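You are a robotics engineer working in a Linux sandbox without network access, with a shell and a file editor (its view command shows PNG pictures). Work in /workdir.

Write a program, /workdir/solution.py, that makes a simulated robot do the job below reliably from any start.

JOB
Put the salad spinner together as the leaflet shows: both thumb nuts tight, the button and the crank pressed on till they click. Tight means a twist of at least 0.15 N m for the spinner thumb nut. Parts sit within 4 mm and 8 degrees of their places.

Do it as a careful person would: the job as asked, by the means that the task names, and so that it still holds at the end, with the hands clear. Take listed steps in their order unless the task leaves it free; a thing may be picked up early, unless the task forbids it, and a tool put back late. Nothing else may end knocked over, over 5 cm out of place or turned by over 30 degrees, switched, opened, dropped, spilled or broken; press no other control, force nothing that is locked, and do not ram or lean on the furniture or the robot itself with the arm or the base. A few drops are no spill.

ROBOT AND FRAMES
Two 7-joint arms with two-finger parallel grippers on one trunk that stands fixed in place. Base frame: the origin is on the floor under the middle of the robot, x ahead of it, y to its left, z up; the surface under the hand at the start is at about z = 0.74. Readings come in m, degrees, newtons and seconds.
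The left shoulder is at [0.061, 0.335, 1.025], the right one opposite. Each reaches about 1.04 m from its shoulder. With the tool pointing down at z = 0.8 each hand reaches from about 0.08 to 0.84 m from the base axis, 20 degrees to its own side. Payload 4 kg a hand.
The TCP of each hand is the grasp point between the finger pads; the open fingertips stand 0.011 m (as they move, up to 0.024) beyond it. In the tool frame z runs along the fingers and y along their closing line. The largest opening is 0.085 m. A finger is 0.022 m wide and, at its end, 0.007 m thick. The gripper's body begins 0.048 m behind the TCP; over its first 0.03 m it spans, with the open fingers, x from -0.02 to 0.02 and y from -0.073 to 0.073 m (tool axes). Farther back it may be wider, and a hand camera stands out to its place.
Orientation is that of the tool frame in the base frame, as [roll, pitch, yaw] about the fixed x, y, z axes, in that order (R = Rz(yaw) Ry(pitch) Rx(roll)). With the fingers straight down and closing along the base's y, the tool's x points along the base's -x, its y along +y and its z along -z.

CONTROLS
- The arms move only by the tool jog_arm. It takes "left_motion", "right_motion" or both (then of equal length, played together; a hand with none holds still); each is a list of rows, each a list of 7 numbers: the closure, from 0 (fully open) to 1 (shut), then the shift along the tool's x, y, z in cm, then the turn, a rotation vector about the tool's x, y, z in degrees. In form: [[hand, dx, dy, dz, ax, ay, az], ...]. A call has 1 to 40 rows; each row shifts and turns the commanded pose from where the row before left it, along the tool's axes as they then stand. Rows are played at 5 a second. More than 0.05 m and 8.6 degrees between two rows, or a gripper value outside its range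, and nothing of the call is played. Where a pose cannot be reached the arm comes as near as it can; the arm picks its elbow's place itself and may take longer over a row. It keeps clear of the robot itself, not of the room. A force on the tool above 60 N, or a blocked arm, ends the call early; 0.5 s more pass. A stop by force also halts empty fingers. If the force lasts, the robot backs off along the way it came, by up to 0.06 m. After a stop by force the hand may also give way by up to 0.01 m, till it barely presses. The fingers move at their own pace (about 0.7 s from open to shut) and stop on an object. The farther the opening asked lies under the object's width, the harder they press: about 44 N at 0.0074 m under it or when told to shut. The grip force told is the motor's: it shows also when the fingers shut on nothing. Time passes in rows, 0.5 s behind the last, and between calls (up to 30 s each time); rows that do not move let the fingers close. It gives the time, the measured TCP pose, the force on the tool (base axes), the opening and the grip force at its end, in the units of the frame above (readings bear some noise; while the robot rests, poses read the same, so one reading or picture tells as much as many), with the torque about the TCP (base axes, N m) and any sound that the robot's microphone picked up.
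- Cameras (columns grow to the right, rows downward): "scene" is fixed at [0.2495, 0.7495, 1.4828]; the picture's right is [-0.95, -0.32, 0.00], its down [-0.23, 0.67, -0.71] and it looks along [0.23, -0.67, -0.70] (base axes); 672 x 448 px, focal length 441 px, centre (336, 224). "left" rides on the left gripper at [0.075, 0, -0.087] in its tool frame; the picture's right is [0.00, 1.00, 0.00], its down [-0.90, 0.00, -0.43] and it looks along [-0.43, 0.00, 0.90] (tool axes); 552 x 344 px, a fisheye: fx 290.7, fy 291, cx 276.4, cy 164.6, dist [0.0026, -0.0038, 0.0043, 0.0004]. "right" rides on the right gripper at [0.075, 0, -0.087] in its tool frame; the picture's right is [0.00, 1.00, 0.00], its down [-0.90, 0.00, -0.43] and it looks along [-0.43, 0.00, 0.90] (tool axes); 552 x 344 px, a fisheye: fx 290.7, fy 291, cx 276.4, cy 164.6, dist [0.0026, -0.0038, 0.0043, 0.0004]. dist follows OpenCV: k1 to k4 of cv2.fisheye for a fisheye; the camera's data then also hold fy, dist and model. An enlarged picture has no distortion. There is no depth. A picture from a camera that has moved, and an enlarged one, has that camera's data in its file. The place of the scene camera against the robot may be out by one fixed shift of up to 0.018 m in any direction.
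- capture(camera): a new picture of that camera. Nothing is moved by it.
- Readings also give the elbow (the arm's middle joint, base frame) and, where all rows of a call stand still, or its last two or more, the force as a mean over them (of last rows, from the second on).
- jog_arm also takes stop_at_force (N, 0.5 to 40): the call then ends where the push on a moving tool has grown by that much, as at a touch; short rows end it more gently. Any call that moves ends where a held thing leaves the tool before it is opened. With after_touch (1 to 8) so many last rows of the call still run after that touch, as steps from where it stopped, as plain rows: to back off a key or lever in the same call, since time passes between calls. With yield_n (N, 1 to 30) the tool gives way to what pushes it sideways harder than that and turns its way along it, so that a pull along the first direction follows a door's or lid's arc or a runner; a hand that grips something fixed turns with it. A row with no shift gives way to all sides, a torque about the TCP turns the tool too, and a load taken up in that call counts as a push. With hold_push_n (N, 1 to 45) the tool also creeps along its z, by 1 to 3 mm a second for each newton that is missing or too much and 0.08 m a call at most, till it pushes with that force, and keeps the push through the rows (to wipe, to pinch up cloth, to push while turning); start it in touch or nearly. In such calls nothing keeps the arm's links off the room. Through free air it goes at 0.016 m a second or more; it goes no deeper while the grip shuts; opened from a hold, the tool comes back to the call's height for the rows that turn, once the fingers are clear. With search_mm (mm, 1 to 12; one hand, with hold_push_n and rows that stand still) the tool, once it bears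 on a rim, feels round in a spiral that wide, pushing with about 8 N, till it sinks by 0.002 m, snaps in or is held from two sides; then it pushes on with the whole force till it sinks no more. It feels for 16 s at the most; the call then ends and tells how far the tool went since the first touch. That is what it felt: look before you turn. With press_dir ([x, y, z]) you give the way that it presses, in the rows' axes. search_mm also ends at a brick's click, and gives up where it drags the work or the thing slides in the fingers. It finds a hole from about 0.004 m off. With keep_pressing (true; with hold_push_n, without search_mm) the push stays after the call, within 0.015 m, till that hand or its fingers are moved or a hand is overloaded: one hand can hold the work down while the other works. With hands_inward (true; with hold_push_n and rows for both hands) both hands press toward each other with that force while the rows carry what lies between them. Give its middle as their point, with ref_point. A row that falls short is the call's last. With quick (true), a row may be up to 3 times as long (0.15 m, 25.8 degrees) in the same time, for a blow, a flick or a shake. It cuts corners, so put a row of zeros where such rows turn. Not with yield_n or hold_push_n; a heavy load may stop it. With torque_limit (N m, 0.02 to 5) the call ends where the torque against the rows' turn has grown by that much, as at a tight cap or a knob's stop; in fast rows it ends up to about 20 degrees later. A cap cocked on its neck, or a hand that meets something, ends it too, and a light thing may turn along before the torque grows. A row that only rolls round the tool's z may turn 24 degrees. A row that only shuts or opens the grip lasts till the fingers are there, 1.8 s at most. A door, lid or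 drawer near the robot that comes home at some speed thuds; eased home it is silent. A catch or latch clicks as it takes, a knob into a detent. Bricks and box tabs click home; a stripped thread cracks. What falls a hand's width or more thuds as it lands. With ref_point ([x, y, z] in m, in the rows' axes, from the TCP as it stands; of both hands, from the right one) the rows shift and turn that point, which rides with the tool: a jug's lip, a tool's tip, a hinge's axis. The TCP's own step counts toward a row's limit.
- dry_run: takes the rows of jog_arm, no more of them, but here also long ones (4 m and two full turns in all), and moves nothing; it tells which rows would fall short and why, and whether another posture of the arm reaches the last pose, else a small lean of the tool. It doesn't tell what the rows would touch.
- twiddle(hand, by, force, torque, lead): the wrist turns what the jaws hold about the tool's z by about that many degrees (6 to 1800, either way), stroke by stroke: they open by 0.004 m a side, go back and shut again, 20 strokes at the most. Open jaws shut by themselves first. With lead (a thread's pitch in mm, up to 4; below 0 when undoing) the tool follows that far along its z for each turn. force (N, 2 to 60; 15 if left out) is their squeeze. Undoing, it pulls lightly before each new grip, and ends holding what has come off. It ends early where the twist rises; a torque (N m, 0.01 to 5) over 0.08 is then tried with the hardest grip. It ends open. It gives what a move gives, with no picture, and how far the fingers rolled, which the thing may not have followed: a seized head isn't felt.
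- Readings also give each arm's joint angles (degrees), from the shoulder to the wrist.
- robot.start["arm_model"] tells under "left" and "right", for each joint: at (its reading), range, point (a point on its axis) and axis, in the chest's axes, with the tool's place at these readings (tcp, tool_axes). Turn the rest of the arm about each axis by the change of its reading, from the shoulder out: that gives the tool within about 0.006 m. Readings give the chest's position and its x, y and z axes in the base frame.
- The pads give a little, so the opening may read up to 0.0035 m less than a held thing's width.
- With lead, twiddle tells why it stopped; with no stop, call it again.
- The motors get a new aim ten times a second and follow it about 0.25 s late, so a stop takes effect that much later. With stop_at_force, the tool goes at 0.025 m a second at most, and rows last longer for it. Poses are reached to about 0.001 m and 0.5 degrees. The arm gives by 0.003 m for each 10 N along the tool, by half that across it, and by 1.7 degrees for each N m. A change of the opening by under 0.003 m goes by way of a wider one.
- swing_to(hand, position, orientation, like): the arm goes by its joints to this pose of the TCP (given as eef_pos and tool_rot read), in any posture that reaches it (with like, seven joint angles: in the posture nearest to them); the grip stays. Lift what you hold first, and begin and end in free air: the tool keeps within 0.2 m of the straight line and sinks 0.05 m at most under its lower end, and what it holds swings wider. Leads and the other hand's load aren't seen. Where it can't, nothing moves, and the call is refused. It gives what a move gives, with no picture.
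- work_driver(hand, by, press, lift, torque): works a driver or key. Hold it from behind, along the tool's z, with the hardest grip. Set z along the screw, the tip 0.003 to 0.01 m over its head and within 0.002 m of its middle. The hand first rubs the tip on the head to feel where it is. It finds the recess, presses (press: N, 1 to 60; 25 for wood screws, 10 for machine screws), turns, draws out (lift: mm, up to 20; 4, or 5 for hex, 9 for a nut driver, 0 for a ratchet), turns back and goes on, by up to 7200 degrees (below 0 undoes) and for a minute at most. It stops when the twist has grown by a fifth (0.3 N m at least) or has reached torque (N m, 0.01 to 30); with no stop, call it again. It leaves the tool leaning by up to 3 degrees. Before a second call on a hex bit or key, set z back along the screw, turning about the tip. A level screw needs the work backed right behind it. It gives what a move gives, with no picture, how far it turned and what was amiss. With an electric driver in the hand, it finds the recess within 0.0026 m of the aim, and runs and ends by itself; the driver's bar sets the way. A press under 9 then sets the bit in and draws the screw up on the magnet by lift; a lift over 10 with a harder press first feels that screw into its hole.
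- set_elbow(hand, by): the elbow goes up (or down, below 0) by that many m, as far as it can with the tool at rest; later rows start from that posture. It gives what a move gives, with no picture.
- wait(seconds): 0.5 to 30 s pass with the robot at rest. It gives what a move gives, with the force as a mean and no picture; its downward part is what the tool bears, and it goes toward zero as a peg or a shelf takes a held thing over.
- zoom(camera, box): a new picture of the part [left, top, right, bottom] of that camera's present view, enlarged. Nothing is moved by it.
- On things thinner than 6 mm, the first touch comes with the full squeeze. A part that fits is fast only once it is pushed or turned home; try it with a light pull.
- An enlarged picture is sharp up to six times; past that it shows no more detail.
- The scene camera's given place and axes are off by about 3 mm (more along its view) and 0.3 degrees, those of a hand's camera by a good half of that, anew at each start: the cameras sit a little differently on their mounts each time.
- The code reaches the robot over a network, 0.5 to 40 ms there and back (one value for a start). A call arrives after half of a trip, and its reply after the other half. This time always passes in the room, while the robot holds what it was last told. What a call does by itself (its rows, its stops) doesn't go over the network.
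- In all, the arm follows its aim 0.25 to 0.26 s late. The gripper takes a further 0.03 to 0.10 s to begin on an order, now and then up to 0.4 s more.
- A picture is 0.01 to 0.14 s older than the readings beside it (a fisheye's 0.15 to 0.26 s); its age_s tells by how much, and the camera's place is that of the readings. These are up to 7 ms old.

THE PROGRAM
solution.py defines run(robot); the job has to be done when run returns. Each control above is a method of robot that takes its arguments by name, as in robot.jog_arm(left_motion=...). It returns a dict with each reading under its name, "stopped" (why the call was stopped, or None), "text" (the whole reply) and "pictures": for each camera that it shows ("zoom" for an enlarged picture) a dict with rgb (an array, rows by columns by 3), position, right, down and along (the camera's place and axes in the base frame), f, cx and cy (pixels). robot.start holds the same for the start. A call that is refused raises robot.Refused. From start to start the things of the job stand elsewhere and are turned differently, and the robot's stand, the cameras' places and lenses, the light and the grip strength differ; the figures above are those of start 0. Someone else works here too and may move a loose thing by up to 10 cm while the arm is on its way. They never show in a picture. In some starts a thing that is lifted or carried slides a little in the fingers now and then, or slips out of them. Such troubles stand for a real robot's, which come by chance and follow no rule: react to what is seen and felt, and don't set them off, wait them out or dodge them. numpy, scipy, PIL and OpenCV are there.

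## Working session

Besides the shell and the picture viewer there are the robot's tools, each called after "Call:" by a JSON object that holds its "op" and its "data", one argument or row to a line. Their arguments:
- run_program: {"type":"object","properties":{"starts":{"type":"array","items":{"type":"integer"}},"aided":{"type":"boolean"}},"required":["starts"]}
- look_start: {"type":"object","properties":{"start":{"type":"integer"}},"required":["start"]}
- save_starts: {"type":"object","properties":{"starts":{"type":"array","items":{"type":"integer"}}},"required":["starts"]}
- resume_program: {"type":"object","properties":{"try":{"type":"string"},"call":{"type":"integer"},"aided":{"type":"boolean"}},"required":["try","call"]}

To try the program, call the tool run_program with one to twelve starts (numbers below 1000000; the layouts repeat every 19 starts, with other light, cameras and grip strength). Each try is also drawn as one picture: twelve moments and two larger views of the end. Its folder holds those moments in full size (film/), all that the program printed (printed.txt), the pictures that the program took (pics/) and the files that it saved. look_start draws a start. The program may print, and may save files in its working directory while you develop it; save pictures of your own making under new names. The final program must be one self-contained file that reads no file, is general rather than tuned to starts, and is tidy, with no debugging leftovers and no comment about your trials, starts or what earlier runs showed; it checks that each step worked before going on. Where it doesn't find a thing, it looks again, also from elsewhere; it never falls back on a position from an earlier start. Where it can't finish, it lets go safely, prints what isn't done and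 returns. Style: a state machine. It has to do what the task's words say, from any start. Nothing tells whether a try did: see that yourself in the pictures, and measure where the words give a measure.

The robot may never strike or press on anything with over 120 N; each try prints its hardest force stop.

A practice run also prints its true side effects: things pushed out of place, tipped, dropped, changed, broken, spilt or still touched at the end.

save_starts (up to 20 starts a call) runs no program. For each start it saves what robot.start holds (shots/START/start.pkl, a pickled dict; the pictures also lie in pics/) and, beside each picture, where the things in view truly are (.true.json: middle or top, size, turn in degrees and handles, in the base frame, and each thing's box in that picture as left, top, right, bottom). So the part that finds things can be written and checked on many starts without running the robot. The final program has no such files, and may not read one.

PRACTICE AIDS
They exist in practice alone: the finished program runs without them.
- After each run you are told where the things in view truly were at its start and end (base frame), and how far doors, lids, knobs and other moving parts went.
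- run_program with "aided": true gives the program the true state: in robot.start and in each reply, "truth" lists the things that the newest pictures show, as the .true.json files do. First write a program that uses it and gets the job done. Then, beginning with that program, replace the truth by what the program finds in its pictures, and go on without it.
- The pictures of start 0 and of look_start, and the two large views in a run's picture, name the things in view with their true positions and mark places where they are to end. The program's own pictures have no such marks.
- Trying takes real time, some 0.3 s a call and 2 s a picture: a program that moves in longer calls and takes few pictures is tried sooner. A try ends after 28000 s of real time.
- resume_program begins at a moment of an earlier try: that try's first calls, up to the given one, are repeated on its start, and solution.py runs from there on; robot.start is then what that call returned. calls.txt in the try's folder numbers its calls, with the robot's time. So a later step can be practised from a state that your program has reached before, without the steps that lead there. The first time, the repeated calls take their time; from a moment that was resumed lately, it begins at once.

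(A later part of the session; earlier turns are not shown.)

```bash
        self.left, self.right = self.arms = Arm(robot, 'left'), Arm(robot, 'right')
        self.arm = self.left
        self.bowl, self.parts, self.boards = Thing(BOWL), [Thing(step.shape) for step in STEPS], []
        self.room = [-0.42, 0.6]
        self.done = 0
        self.spinner = self.seat = None
        self.grasp = self.held = None

    @property
    def step(self):
        return STEPS[self.done]

    @property
    def part(self):
        return self.parts[self.done]

    def obstacles(self, without=None):
        return Obstacles([thing for thing in [self.bowl] + self.parts + self.boards if thing is not without], *self.room)

    def place(self, thing, T):
        """Notes where a thing is; there is room for the hand around it."""
        thing.T = T
        self.room = [min(self.room[0], thing.centre[1] - 0.085), max(self.room[1], thing.centre[0] + 0.085)]

    def place_spinner(self, T):
        self.spinner = self.bowl.T = T
        for step, part in zip(STEPS[:self.done], self.parts):
            part.T = step.pose(T)

    # moving about

    def travel(self, arm, T):
        """Takes a hand to a pose, over whatever stands in the way; the last bit down is felt for."""
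        loaded = arm is self.arm and self.held is not None
        obstacles = self.obstacles(self.part if loaded else None)
        gap = round(arm.gap, 2)
        points = hand_skin(gap, gap)[0][::3]
        if loaded:
            points = np.vstack([points, apply(self.held, self.part.shape.corners)])
        way = arm.way_to(T)
        lowest = [P[2, 3] + obstacles.lift(apply(P, points)) for P in way]
        way = [shifted(P, UP * max(0, max(lowest[max(k - 1, 0):k + 2]) - P[2, 3])) for k, P in enumerate(way)]
        if way[0][2, 3] > arm.aim[2, 3] + MM:
            arm.move(way[0])
        arm.follow([P for A, B in zip([arm.aim] + way[1:], way[1:]) for P in straight(A, B, 0.046)])
        if way[-1][2, 3] > T[2, 3] + MM:
            arm.move(T, 0.005, stop_at_force=7)

    def park(self, arm):
        y = SWEEP[arm.side][0] if self.spinner is None else self.spinner[1, 3] + 0.36 * arm.outward
        T = looking_pose(0.36, y, 1.06)
        if np.abs(arm.T - T).max() > 0.03:
            self.travel(arm, T)
            arm.raise_elbow()

    def employ(self, arm):
        """Lets an arm take over. Each has its own small errors, so it has to look at the spinner for itself."""
        if arm is not self.arm:
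            self.park(self.arm)
            self.arm, self.seat = arm, None

    def arm_for(self, P):
        offside = P[1] - self.spinner[1, 3]
        return self.arm if abs(offside) < 0.03 else self.left if offside > 0 else self.right

    def let_go(self, arm, gap):
        """Opens the fingers a little and draws them out."""
        arm.set_gap(gap)
        arm.move(backed(arm.aim, 0.035), 0.012)

    # looking

    def look_from(self, T, targets=((None, 0),)):
        """Views of (point, size) targets from a pose; by default one whole view."""
        if self.arm.closure:
            self.travel(self.arm, shifted(T, [0, 0, 0]))
            self.arm.set_gap(Arm.OPEN)
        else:
            self.travel(self.arm, T)
        return [self.arm.look(P, size) for P, size in targets]

    def look_from_two_sides(self, P, size, targets, in_the_way):
        """For each target, a pair of views."""
        pair = vantage_pair(self.arm, P, size, Obstacles(in_the_way, *self.room), LOOKING_HEIGHT)
        return [list(views) for views in zip(*(self.look_from(T, targets) for T in pair))]

    def sweep(self, arm, ahead=0.0):
        """Whole views of one arm's half of the table."""
        self.employ(arm)
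        outer, inner = SWEEP[arm.side]
        stations = [(0.46, outer, 0), (0.61, outer, 15), (0.61, inner, 15), (0.46, inner, 0)]
        return [self.look_from(looking_pose(x + ahead, y, 1.06, lean))[0] for x, y, lean in stations]

    def calibrate(self, views):
        """Calibrates the working arm's camera on the disc or the lid, and corrects some earlier views of it."""
        arm = self.arm
        found = [Thing(shape, T) for shape in (DISC, LID) for _, T in sightings(shape, views, lambda P: False)[:1]]
        for thing in sorted(found, key=lambda thing: span(thing.centre, arm.shoulder))[:1]:
            P, close = thing.centre, []
            for winding, leans in ((115, (20, 8, 0)), (180, (-8,)), (245, (20, 8, 0))):
                yaw = heading(P - arm.shoulder) + winding
                poses = [aimed(arm, looking_pose(0, 0, 1.03, lean, yaw), P, (arm.lens['cx'], 115)) for lean in leans]
                close += self.look_from(min(poses, key=lambda T: max(arm.effort(T), 1.5)), [(P, 0.22)])
            correction = calibration(thing.shape, thing.T, close)
            if correction is not None:
                arm.correction = correction
        for view in views:
            view.T = view.told @ arm.correction

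    def map_boards(self, views):
        """The two boards under the parts, and the pegs that stand on one of them."""
        poses = [refine(BOARD, T, views, (6, 4, 3, 2), slack((5, 5, 1), (0.01, 0.01, 2)))
                 for score, T in spots_by_edges(BOARD, views, TABLE, 2) if score > 0.25]
        self.boards = [Thing(BOARD, T) for T in poses]
        turned = [T @ frame(about(UP, yaw)) for T in poses for yaw in (0, 180)]
        if turned:
            self.boards.append(Thing(PEGS, max(turned, key=lambda T: agreement(PEGS, T, views, 1.0)[0])))

    def leads(self, shape, views, known, top=TABLE + 0.06):
        """Likely poses of a shape in some whole views, away from the things that are known."""
        def taken(P):
            aloft = P[2] > TABLE + 0.06 and shape.size < 0.1 and span(P, self.spinner[:, 3]) > 0.09
            return aloft or any(span(P, thing.centre) < (0.013 if shape.size < 0.1 else 0.05) for thing in known
                                if thing.shape.colour == shape.colour and (thing.shape.size < 0.1) == (shape.size < 0.1))
        return [T for _, T in sightings(shape, views, taken, top)]

    def examine(self, thing):
        """Measures a loose thing, and any small ones close by it. Tells whether it is where it was thought to be."""
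        things = [thing] + [other for other in self.parts[self.done + 1:] if other.T is not None and not other.measured
                            and other.shape.size < 0.1 and span(other.centre, thing.centre) < 0.07]
        targets = [(each.centre, each.shape.size * (1.15 if each.shape.size > 0.1 else 1.6)) for each in things]
        for each, views in zip(things, self.look_from_two_sides(*targets[0], targets, self.obstacles(thing).things)):
            quality, T = measure(each.shape, each.T, views)
            rival = measure(LOOKALIKES[each.shape], each.T, views)[0] if each.shape in LOOKALIKES else 0
            each.measured = quality > max(rival, 0.54 if each.shape.size < 0.1 else 0.42)
            if each.measured:
                self.place(each, T)
        return thing.measured

    def view_spinner(self):
        P = self.spinner[:3, 3] + UP * (0.11 if self.done > 2 else 0.065)
        return self.look_from_two_sides(P, 0.22, [(P, 0.22)], [])[0]

    def fit_spinner(self, views, count, prior, spread=()):
        """The agreement of some views with the spinner after so many steps, and its pose."""
        shapes = [step.shape for step in STEPS[:count]]
        shape = COVERED_LID if COVER in shapes else LID if LID in shapes else BOWL
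        rise = UP * (0 if shape is BOWL else LID_HEIGHT * MM)
        starts = [shifted(self.spinner, rise + by) for by in [np.zeros(3), *spread]]
        for view in views:
            view.screens = view.screens[:1] * (self.held is not None) + [
                Thing(step.shape, step.pose(self.spinner)) for step in STEPS[:count]]
        poses = [refine(shape, T, views, (2.5, 2, 1.3, 0.8, 0.5), prior) for T in starts]
        quality, T = max(((agreement(shape, T, views, 0.5)[0], T) for T in poses), key=lambda pair: pair[0])
        return quality, shifted(T, -rise)

    def gauge_spinner(self, views, count):
        """Measures where the spinner stands, taking it to have so many parts. Tells whether the views bear that out."""
        spread = np.vstack([circle(4 * MM, 0, count=6), circle(8 * MM, 0, count=12)])
        quality, T = self.fit_spinner(views, count, slack((5, 5, 1), (0.01, 0.01, 5)), spread)
        if quality > 0.45:
            self.place_spinner(T)
            for view in views:
                view.screens = [Thing(step.shape, step.pose(T)) for step in STEPS[:count]]
        return quality > 0.45

    def relocate_spinner(self):
        """Looks for the spinner around its last place."""
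        lidded = any(step.shape is LID for step in STEPS[:self.done])
        P = self.spinner[:3, 3] + UP * 0.1
        views = self.look_from_two_sides(P, 0.25, [(None, 0)], [])[0]
        found = sightings(LID if lidded else BOWL, views, lambda Q: span(P, Q) > 0.15, TABLE + 0.125)
        for _, T in found[:1]:
            before = self.spinner
            self.place_spinner(frame(before[:3, :3], np.r_[T[:2, 3], before[2, 3]]))
            views = self.view_spinner()
            turns = [frame(about(UP, a)) for a in range(-48, 49, 6)] if lidded else [np.eye(4)]
            here, fits = self.spinner, []
            for turn in turns:
                self.spinner = here @ turn
                fits.append(self.fit_spinner(views, self.done, slack((5, 5, 1), (0.01, 0.01, 5))))
            self.place_spinner(max(fits, key=lambda pair: pair[0])[1])
            if self.gauge_spinner(views, self.done):
                return views
            self.place_spinner(before)
        return None

    def gauge_seat(self, views):
        """Works out where the next part goes, allowing for the play of what it goes on."""
        self.seat = self.step.pose(self.spinner)
        if self.step.onto:
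            shape, place = self.step.onto
            T, top = self.spinner @ frame(p=np.array(place) * MM), UP * shape.height
            quality, S = best_fit(shape, [T], views, slack((1, 1, 0.4), (0.8, 0.8, 0.01)), (1.5, 1, 0.7, 0.5))
            if quality > 0.4:
                self.seat = shifted(self.seat, (apply(S, top) - apply(T, top)) * [1, 1, 0])

    def gauge_held(self):
        """Measures how the part sits in the fingers, where it may have slid."""
        arm, shape = self.arm, self.part.shape
        T, axes = arm.T @ self.held, arm.T[:3, :3]
        pads = backed(arm.T, 0.006 - reach_of_tips(arm.gap))[:3, 3]
        views = [arm.look(shape.centre(T) if shape.size < 0.1 else pads, shape.size * 1.5)]
        T = arm.T @ self.held
        quality, T = best_fit(shape, [T], views, slack((1, 0.3, 0.6), (0.5, 1.5, 1.5), axes), (1.5, 1, 0.7, 0.5))
        slides = [moved(T, pads, np.r_[axes @ [x * MM, 0, z * MM], axes[:, 1] * np.radians(pitch)])
                  for x in (0, -3, 3) for z in (-3, 0, 2.5, 5, 8, 11) for pitch in (0, -10, 10)]
        slid, S = best_fit(shape, slides, views, slack((3, 0.3, 2), (0.5, 6, 3), axes))
        self.held = inv(arm.T) @ (S if slid > quality + 0.1 else T)

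    def keep_hold(self):
        """Raises Trouble where the part has left the fingers."""
        if abs(self.arm.gap - self.grasp.width) > 0.004:
            self.part.T, self.part.measured, self.held = self.arm.T @ self.held, False, None
            raise Trouble(f'the {self.part.shape.name} slipped out of the fingers')


class Job(Cell):
    """The state machine. Each state is a method that returns the next one, or None at the end."""

    def __init__(self, robot):
        super().__init__(robot)
        self.refusal = robot.Refused
        self.begin_step()

    def begin_step(self):
        self.troubles, self.searches, self.untried = [], 0, []
        self.fast, self.turned, self.snaps = False, 0.0, self.left.snaps + self.right.snaps

    def run(self):
        state = self.survey
        while state:
            try:
                state = state()
            except (Trouble, self.refusal) as trouble:
                self.troubles.append(str(trouble))
                state = self.recover if len(self.troubles) <= TROUBLES_PER_STEP else self.give_up

    def survey(self):
        """Looks over the table, calibrates the cameras and notes where everything is."""
        views = []
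        for arm in (self.right, self.left):
            self.park(arm)
        for arm in (self.right, self.left):
            own = self.sweep(arm, -0.03 * (len(self.troubles) % 3))
            self.calibrate(own)
            views += own
        self.map_boards(views)
        bowls = sightings(BOWL, views, lambda P: False)
        if not bowls:
            raise Trouble('the bowl was not found')
        self.place_spinner(frame(about(UP, LID_YAW), bowls[0][1][:3, 3]))
        known = [self.bowl]
        for part in sorted(self.parts, key=lambda part: -part.shape.size):
            for T in self.leads(part.shape, views, known)[:1]:
                self.place(part, T)
                known.append(part)
        return self.prepare

    def prepare(self):
        """Picks the arm for the next part, and lets it measure the part's seat."""
        if self.part.T is None:
            return self.search
        self.employ(self.arm_for(self.part.centre))
        if self.seat is None:
            views = self.view_spinner()
            if not self.gauge_spinner(views, self.done):
                views = self.relocate_spinner()
            self.gauge_seat(views or [])
        return self.find

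    def find(self):
        """Measures the part where it was last seen, and decides how to take it."""
        if not self.examine(self.part):
            return self.search
        self.searches, self.untried = 0, []
        obstacles = self.obstacles(self.part)
        self.grasp, self.attitude = plan_fitting(self.arm, self.part, self.seat, obstacles), None
        if self.grasp is None:
            plan = plan_turning(self.arm, self.part, obstacles)
            if plan is None:
                raise Trouble(f'the {self.part.shape.name} cannot be reached where it is')
            self.grasp, self.attitude = plan
        return self.take

    def search(self):
        """Looks for a part that is not where it was: around there first, then all over the table."""
        part = self.part
        if not self.untried:
            if self.searches > 3:
                self.searches = 0
                raise Trouble(f'the {part.shape.name} was not found')
            if self.searches == 0 and part.T is not None:
                P = np.r_[part.centre[:2], TABLE + 0.02]
                views = self.look_from_two_sides(P, 0.2, [(None, 0)], self.obstacles(part).things)[0]
            else:
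                order = sorted(self.arms, key=lambda arm: arm is not self.arm)
                views = [view for arm in order for view in self.sweep(arm, (0, 0, -0.06, 0.04)[self.searches])]
            known = [self.bowl] + self.parts[:self.done] + [other for other in self.parts[self.done + 1:]
                                                            if other.measured or other.shape is part.shape]
            known = [thing for thing in known if thing.T is not None]
            self.untried = self.leads(part.shape, views, known, TABLE + 0.16)[:3]
            self.searches += 1
        if not self.untried:
            return self.search
        part.T = self.untried.pop(0)
        return self.prepare

    def take(self):
        """Has a last close look at the part, closes the fingers on it and lifts it."""
        arm, part, grasp = self.arm, self.part, self.grasp
        arm.open_with_next_move(grasp.gap)
        self.travel(arm, backed(part.T @ grasp.hand, 0.035))
        handle = apply(part.T, np.r_[grasp.handle.at, grasp.handle.high] * MM)
        views = [arm.look(part.centre if part.shape.size < 0.1 else handle, part.shape.size * 1.5)]
        quality, T = best_fit(part.shape, [part.T], views, slack((1, 1, 0.5), (1.5, 1.5, 1.5)), (1.5, 1, 0.7, 0.5))
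        if upside_down(part.shape, T, views):
            part.T = part.shape.flipped(T)
            raise Trouble(f'the {part.shape.name} lies the other way round')
        if quality > 0.3:
            part.T = T
        elif len(self.troubles) < 2:
            part.measured = False
            raise Trouble(f'the {part.shape.name} is no longer where it was')
        hand = part.T @ grasp.hand
        part.failed.append(hand[:3, :3])
        if arm.feel(backed(hand, 0.02), step=0.005) or arm.feel(hand, step=0.002):
            if (hand - arm.T)[:3, 3] @ hand[:3, 2] > 0.0025:
                raise Trouble(f'the fingers met something on their way to the {part.shape.name}')
            arm.move(backed(arm.aim, MM))
        arm.set_gap(0)
        if abs(arm.gap - grasp.width) > 0.003:
            raise Trouble(f'the fingers did not close well on the {part.shape.name}')
        part.failed.pop()
        self.held = grasp.centred(inv(arm.T) @ part.T)
        arm.move(shifted(arm.aim, UP * 0.016), 0.004)
        self.keep_hold()
        return self.carry if self.attitude is None else self.put_down

    def put_down(self):
        """Sets the held part on a free spot, in an attitude from which it can be taken well."""
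        arm, shape, hand = self.arm, self.part.shape, inv(self.held)
        spots = [(3, np.r_[self.part.centre[:2], max(shape.lowest(self.part.T), TABLE)])]
        for board in self.boards[:2]:
            grid = apply(board.T, np.array(list(itertools.product(range(-105, 106, 30), range(-105, 106, 30), [8]))) * MM)
            spots += [(8 * span(P, arm.T[:, 3]), P) for P in grid]
        R = resting_attitudes(self.part, hand[:3, 1])[0][1] if self.attitude is None else self.attitude
        T = plan_putting_down(arm, shape, hand, self.grasp.width, R, spots, self.obstacles(self.part),
                              heading(self.step.pose(self.spinner)[:, 0]))
        T = shifted(self.part.T, [0, 0, 0]) if T is None else T
        self.travel(arm, shifted(T @ hand, UP * 0.018))
        self.keep_hold()
        arm.feel(shifted(T @ hand, UP * -0.008), 4)
        self.keep_hold()
        self.part.T, self.held = arm.T @ self.held, None
        self.let_go(arm, self.grasp.release)
        return self.prepare

    def hover(self):
        """The hand's pose with the held part a little above its seat."""
        hand = inv(self.held)
        obstacles = self.obstacles(self.part)
        seat = plan_seating(self.arm, self.part.shape, hand, self.grasp.width, self.seat, obstacles)[1]
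        if seat is None:
            raise Trouble(f'the {self.part.shape.name} sits badly in the fingers')
        self.seat_turn = seat[:3, :3]
        return shifted(seat @ hand, UP * (self.step.entry + 18) * MM)

    def carry(self):
        self.travel(self.arm, self.hover())
        self.keep_hold()
        return self.fit

    def take_aim(self):
        """From above the seat, measures the part in the fingers and, where it leaves the sight free, the seat."""
        arm, shape = self.arm, self.part.shape
        self.gauge_held()
        self.keep_hold()
        if shape.size < 0.1:
            views = [arm.look(self.seat[:3, 3] + UP * self.step.entry * MM, 0.15)]
            views[0].screens = [Thing(shape, arm.T @ self.held)]
            quality, T = self.fit_spinner(views, self.done, slack((1.5, 1.5, 0.3), (0.01, 0.01, 1)))
            if quality > 0.4:
                self.place_spinner(T)
                self.gauge_seat(views)

    def fit(self):
        """Lowers the part into its seat by touch; where it stands on something, tries again a little aside."""
        arm, step = self.arm, self.step
        legs = ((step.entry + 9, 3), (step.entry + 3, 2), (step.rest - 5, 1))
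        for attempt, aside in enumerate(PECKS):
            if attempt in (0, 1, 8):
                self.take_aim()
            turn = swing((arm.aim @ self.held)[:3, 2], UP) @ (arm.aim @ self.held)[:3, :3]
            seat = frame(turn if step.shape.round else self.seat[:3, :3], self.seat[:3, 3] + aside)
            goal = seat @ inv(self.held)
            arm.move(frame(goal[:3, :3], np.r_[goal[:2, 3], max(arm.aim[2, 3], goal[2, 3] + legs[1][0] * MM)]), 0.004)
            met = any(arm.feel(shifted(goal, UP * height * MM), step=pace * MM) for height, pace in legs
                      if goal[2, 3] + height * MM < arm.aim[2, 3] - MM)
            self.keep_hold()
            above = (arm.T[2, 3] - goal[2, 3]) / MM
            if above < step.rest + 3.2:
                if not met:
                    arm.feel(shifted(arm.aim, UP * -0.005))
                self.part.T, self.held = arm.T @ self.held, None
                self.let_go(arm, self.grasp.release)
                return self.check
            rise = step.entry + (18 if attempt + 1 in (1, 8) else 3)
            arm.move(shifted(arm.aim, UP * max(rise - above, 3) * MM), 0.004)
            if above > step.entry + 8:
                break
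        raise Trouble(f'the {step.shape.name} does not go into its place')

    def check(self):
        """Looks whether the part sits in its place, and goes on to what is left to do."""
        step, part = self.step, self.part
        views = self.view_spinner()
        before = self.spinner
        if not (self.gauge_spinner(views, self.done + 1) and self.sits(views)):
            self.place_spinner(before)
            self.seat, part.measured = None, False
            if self.gauge_spinner(views, self.done):
                self.gauge_seat(views)
            if span(part.centre, self.spinner[:, 3]) < 0.1 and not self.troubles:
                raise Trouble(f'the {part.shape.name} does not sit in its place')
            return self.prepare
        self.fast |= step.finish == 'press' and self.left.snaps + self.right.snaps > self.snaps
        if step.finish and not self.fast:
            return self.screw if step.finish == 'screw' else self.press
        self.done += 1
        self.place_spinner(self.spinner)
        self.begin_step()
        if self.done == len(STEPS):
            return self.finish
        self.gauge_seat(views)
        return self.prepare

    def sits(self, views):
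        step, shape = self.step, self.step.shape
        seat = step.pose(self.spinner)
        starts = [shifted(seat, UP * height * MM) for height in {0, step.rest}]
        quality, T = best_fit(shape, starts, views, slack((1.5, 1.5, 3), (3, 3, 5)))
        high = (T - seat)[2, 3] / MM - (0 if self.fast else step.rest)
        if quality > 0.35 and span(T[:, 3], seat[:, 3]) < 0.003 and high < 3 and tilt(T) < 5:
            self.part.T = T
            return True
        return False

    def press(self):
        """Presses the part home with the shut fingertips."""
        arm, shape = self.arm, self.part.shape
        top = apply(self.part.T, UP * shape.bodies[0].high)
        poses = [frame(tool_down(yaw), top + UP * reach_of_tips(0)) for yaw in range(0, 360, 15)]
        obstacles = self.obstacles()
        T = min(poses, key=lambda T: arm.effort(T) + obstacles.cost(shifted(T, UP * 0.005), 0, 0))
        arm.open_with_next_move(0)
        self.travel(arm, shifted(T, UP * 0.02))
        arm.feel(shifted(T, UP * 0.004), step=0.003)
        for force in (16, 28):
            snaps = arm.snaps
            arm.feel(shifted(T, UP * -0.016), force)
            if arm.snaps > snaps:
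                break
        self.fast = arm.snaps > snaps or len(self.troubles) > 1
        arm.move(shifted(arm.aim, UP * 0.035), 0.012)
        if not self.fast:
            raise Trouble(f'the {shape.name} did not click')
        return self.check

    def hold_cover(self):
        """The right hand holds the cover by its end, from the side, so that the spinner cannot turn."""
        arm, R = self.right, self.spinner[:3, :3]
        z, y = R @ [-np.sin(np.radians(60)), 0, -0.5], R[:, 1]
        y = y * -np.sign(np.cross(y, z)[2])
        hand = backed(frame(np.c_[np.cross(y, z), y, z], apply(self.spinner, np.array([62, 0, 123]) * MM)), 0.02)
        arm.open_with_next_move(0.068)
        self.travel(arm, backed(hand, 0.045))
        if arm.feel(backed(hand, 0.02), step=0.005) or arm.feel(hand, step=0.003):
            raise Trouble('the right hand met something on its way to the cover')
        arm.set_gap(0)
        if abs(arm.gap - COVER.handles[0].width * MM) > 0.003:
            raise Trouble('the right hand did not get hold of the cover')

    def screw(self):
        """The left hand runs the nut down stroke by stroke and tightens it, while the right one holds the spinner."""
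        self.employ(self.left)
        arm, nut, gap = self.left, self.part, 0.031

        def hand():
            P = nut.T[:3, 3] + UP * (NUT.handles[0].tips * MM + reach_of_tips(0.025))
            return frame(tool_down(heading(P - arm.shoulder) + 262), P)

        arm.open_with_next_move(gap + 0.004)
        self.travel(arm, backed(hand(), 0.035))
        self.hold_cover()
        quality, T = best_fit(NUT, [shifted(levelled(NUT, nut.T), by) for by in PECKS[1:]], [arm.look(nut.centre, 0.05)],
                              slack((3, 3, 0.4), (0.01, 0.01, 0.01)))
        if quality < 0.3:
            raise Trouble('the thumb nut was not found on its stud')
        nut.T = T
        if arm.feel(backed(hand(), 0.015), step=0.004) or arm.feel(hand(), step=0.002):
            raise Trouble('the fingers met something on their way to the thumb nut')
        left = max((nut.T - self.step.pose(self.spinner))[2, 3] / PITCH, 0) * 360
        for _ in range(24):
            arm.set_gap(0)
            if abs(arm.gap - 0.025) > 0.003:
                raise Trouble('the fingers did not close well on the thumb nut')
            start = arm.aim
            self.fast = self.stroke(168, 21 if left > 720 else 6)
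            if self.fast:
                break
            left -= 168
            arm.set_gap(gap)
            turned = np.degrees(rotvec(start[:3, :3].T @ arm.aim[:3, :3]))[2] % 360
            arm.twist(-turned, 21)
            arm.move(shifted(start, -UP * PITCH * turned / 360 * (left > -360)))
        self.let_go(arm, gap)
        self.let_go(self.right, 0.068)
        self.park(self.right)
        if not self.fast:
            raise Trouble('the thumb nut does not get tight')
        return self.check

    def stroke(self, degrees, pace):
        """Turns the gripped nut on. Where it resists, goes on in small steps; tells whether it got tight."""
        arm, start = self.left, self.left.aim
        if not arm.twist(degrees, pace, PITCH, torque_limit=0.12):
            return False
        for _ in range(30):
            arm.rest()
            if arm.moment[2] > TIGHT:
                return True
            if np.degrees(rotvec(start[:3, :3].T @ arm.aim[:3, :3]))[2] % 360 > degrees:
                break
            arm.twist(1.5, 1.5)
        return False

    def recover(self):
        """After a trouble: gets the hands free, and looks how far the step has come."""
        if self.held is not None:
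            self.keep_hold()
            self.attitude = None
            return self.put_down
        self.free_hands()
        if self.spinner is None:
            return self.survey
        near = self.part.T is not None and span(self.part.centre, self.spinner[:, 3]) < 0.1
        return self.check if near else self.prepare

    def free_hands(self):
        for arm in self.arms:
            if arm.T[2, 3] < 0.96:
                self.let_go(arm, arm.gap + 0.008 * (arm.closure == 1))
            if arm is not self.arm:
                self.park(arm)

    def finish(self):
        for arm in self.arms:
            self.park(arm)
        print('The salad spinner is put together.')

    def give_up(self):
        """Lets go safely and tells what is not done."""
        self.attitude = None
        for move in [self.put_down] * (self.held is not None) + [self.free_hands, lambda: self.park(self.arm)]:
            try:
                move()
            except (Trouble, self.refusal):
                self.held = None
        print(f'Stopped because {self.troubles[-1]}.')
        print('Not done:', ', '.join(step.shape.name for step in STEPS[self.done:]) or 'parking the hands')


def run(robot):
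    Job(robot).run()
E
sed -i "s/^PEG_BOARD = .*/PEGS = Shape('pegs', None, BOARD_PEGS, round_=False)/" p2_shapes.py; df -h /workdir | tail -1; ls ../shots | head -30 | tr '\n' ' '; ls ../shots/0 ../shots/0/pics; python3 -c "
import json; print(json.load(open('/workdir/shots/0/pics/000_scene.true.json')))" | cut -c1-600
```

```text
/dev/vda        252G  2.2G   80G   3% /
0 1 10 11 12 13 14 15 16 17 18 2 3 4 5 6 7 8 9 ../shots/0:
pics
start.pkl

../shots/0/pics:
000_left.json
000_left.png
000_left.true.json
000_right.json
000_right.png
000_right.true.json
000_scene.json
000_scene.png
000_scene.true.json
{'time_s': 0.0, 'things': [{'name': 'spinner bowl', 'centre': [0.384, -0.075, 0.79], 'size': [0.17, 0.17, 0.1], 'yaw': 1.0, 'tilt': 0, 'foot_top_z': [0.74, 0.84], 'box': [357, 146, 429, 217]}, {'name': 'pivot bush', 'centre': [0.398, 0.403, 0.748], 'size': [0.016, 0.016, 0.016], 'yaw': 71.0, 'tilt': 0, 'foot_top_z': [0.74, 0.756], 'box': [313, 355, 322, 367]}, {'name': 'spinner basket', 'centre': [0.615, 0.295, 0.787], 'size': [0.151, 0.151, 0.078], 'yaw': 162.0, 'tilt': 0, 'foot_top_z': [0.748, 0.826], 'box': [191, 231, 270, 309]}, {'name': 'drive disc', 'centre': [0.377, 0.146, 0.769], 'size
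```

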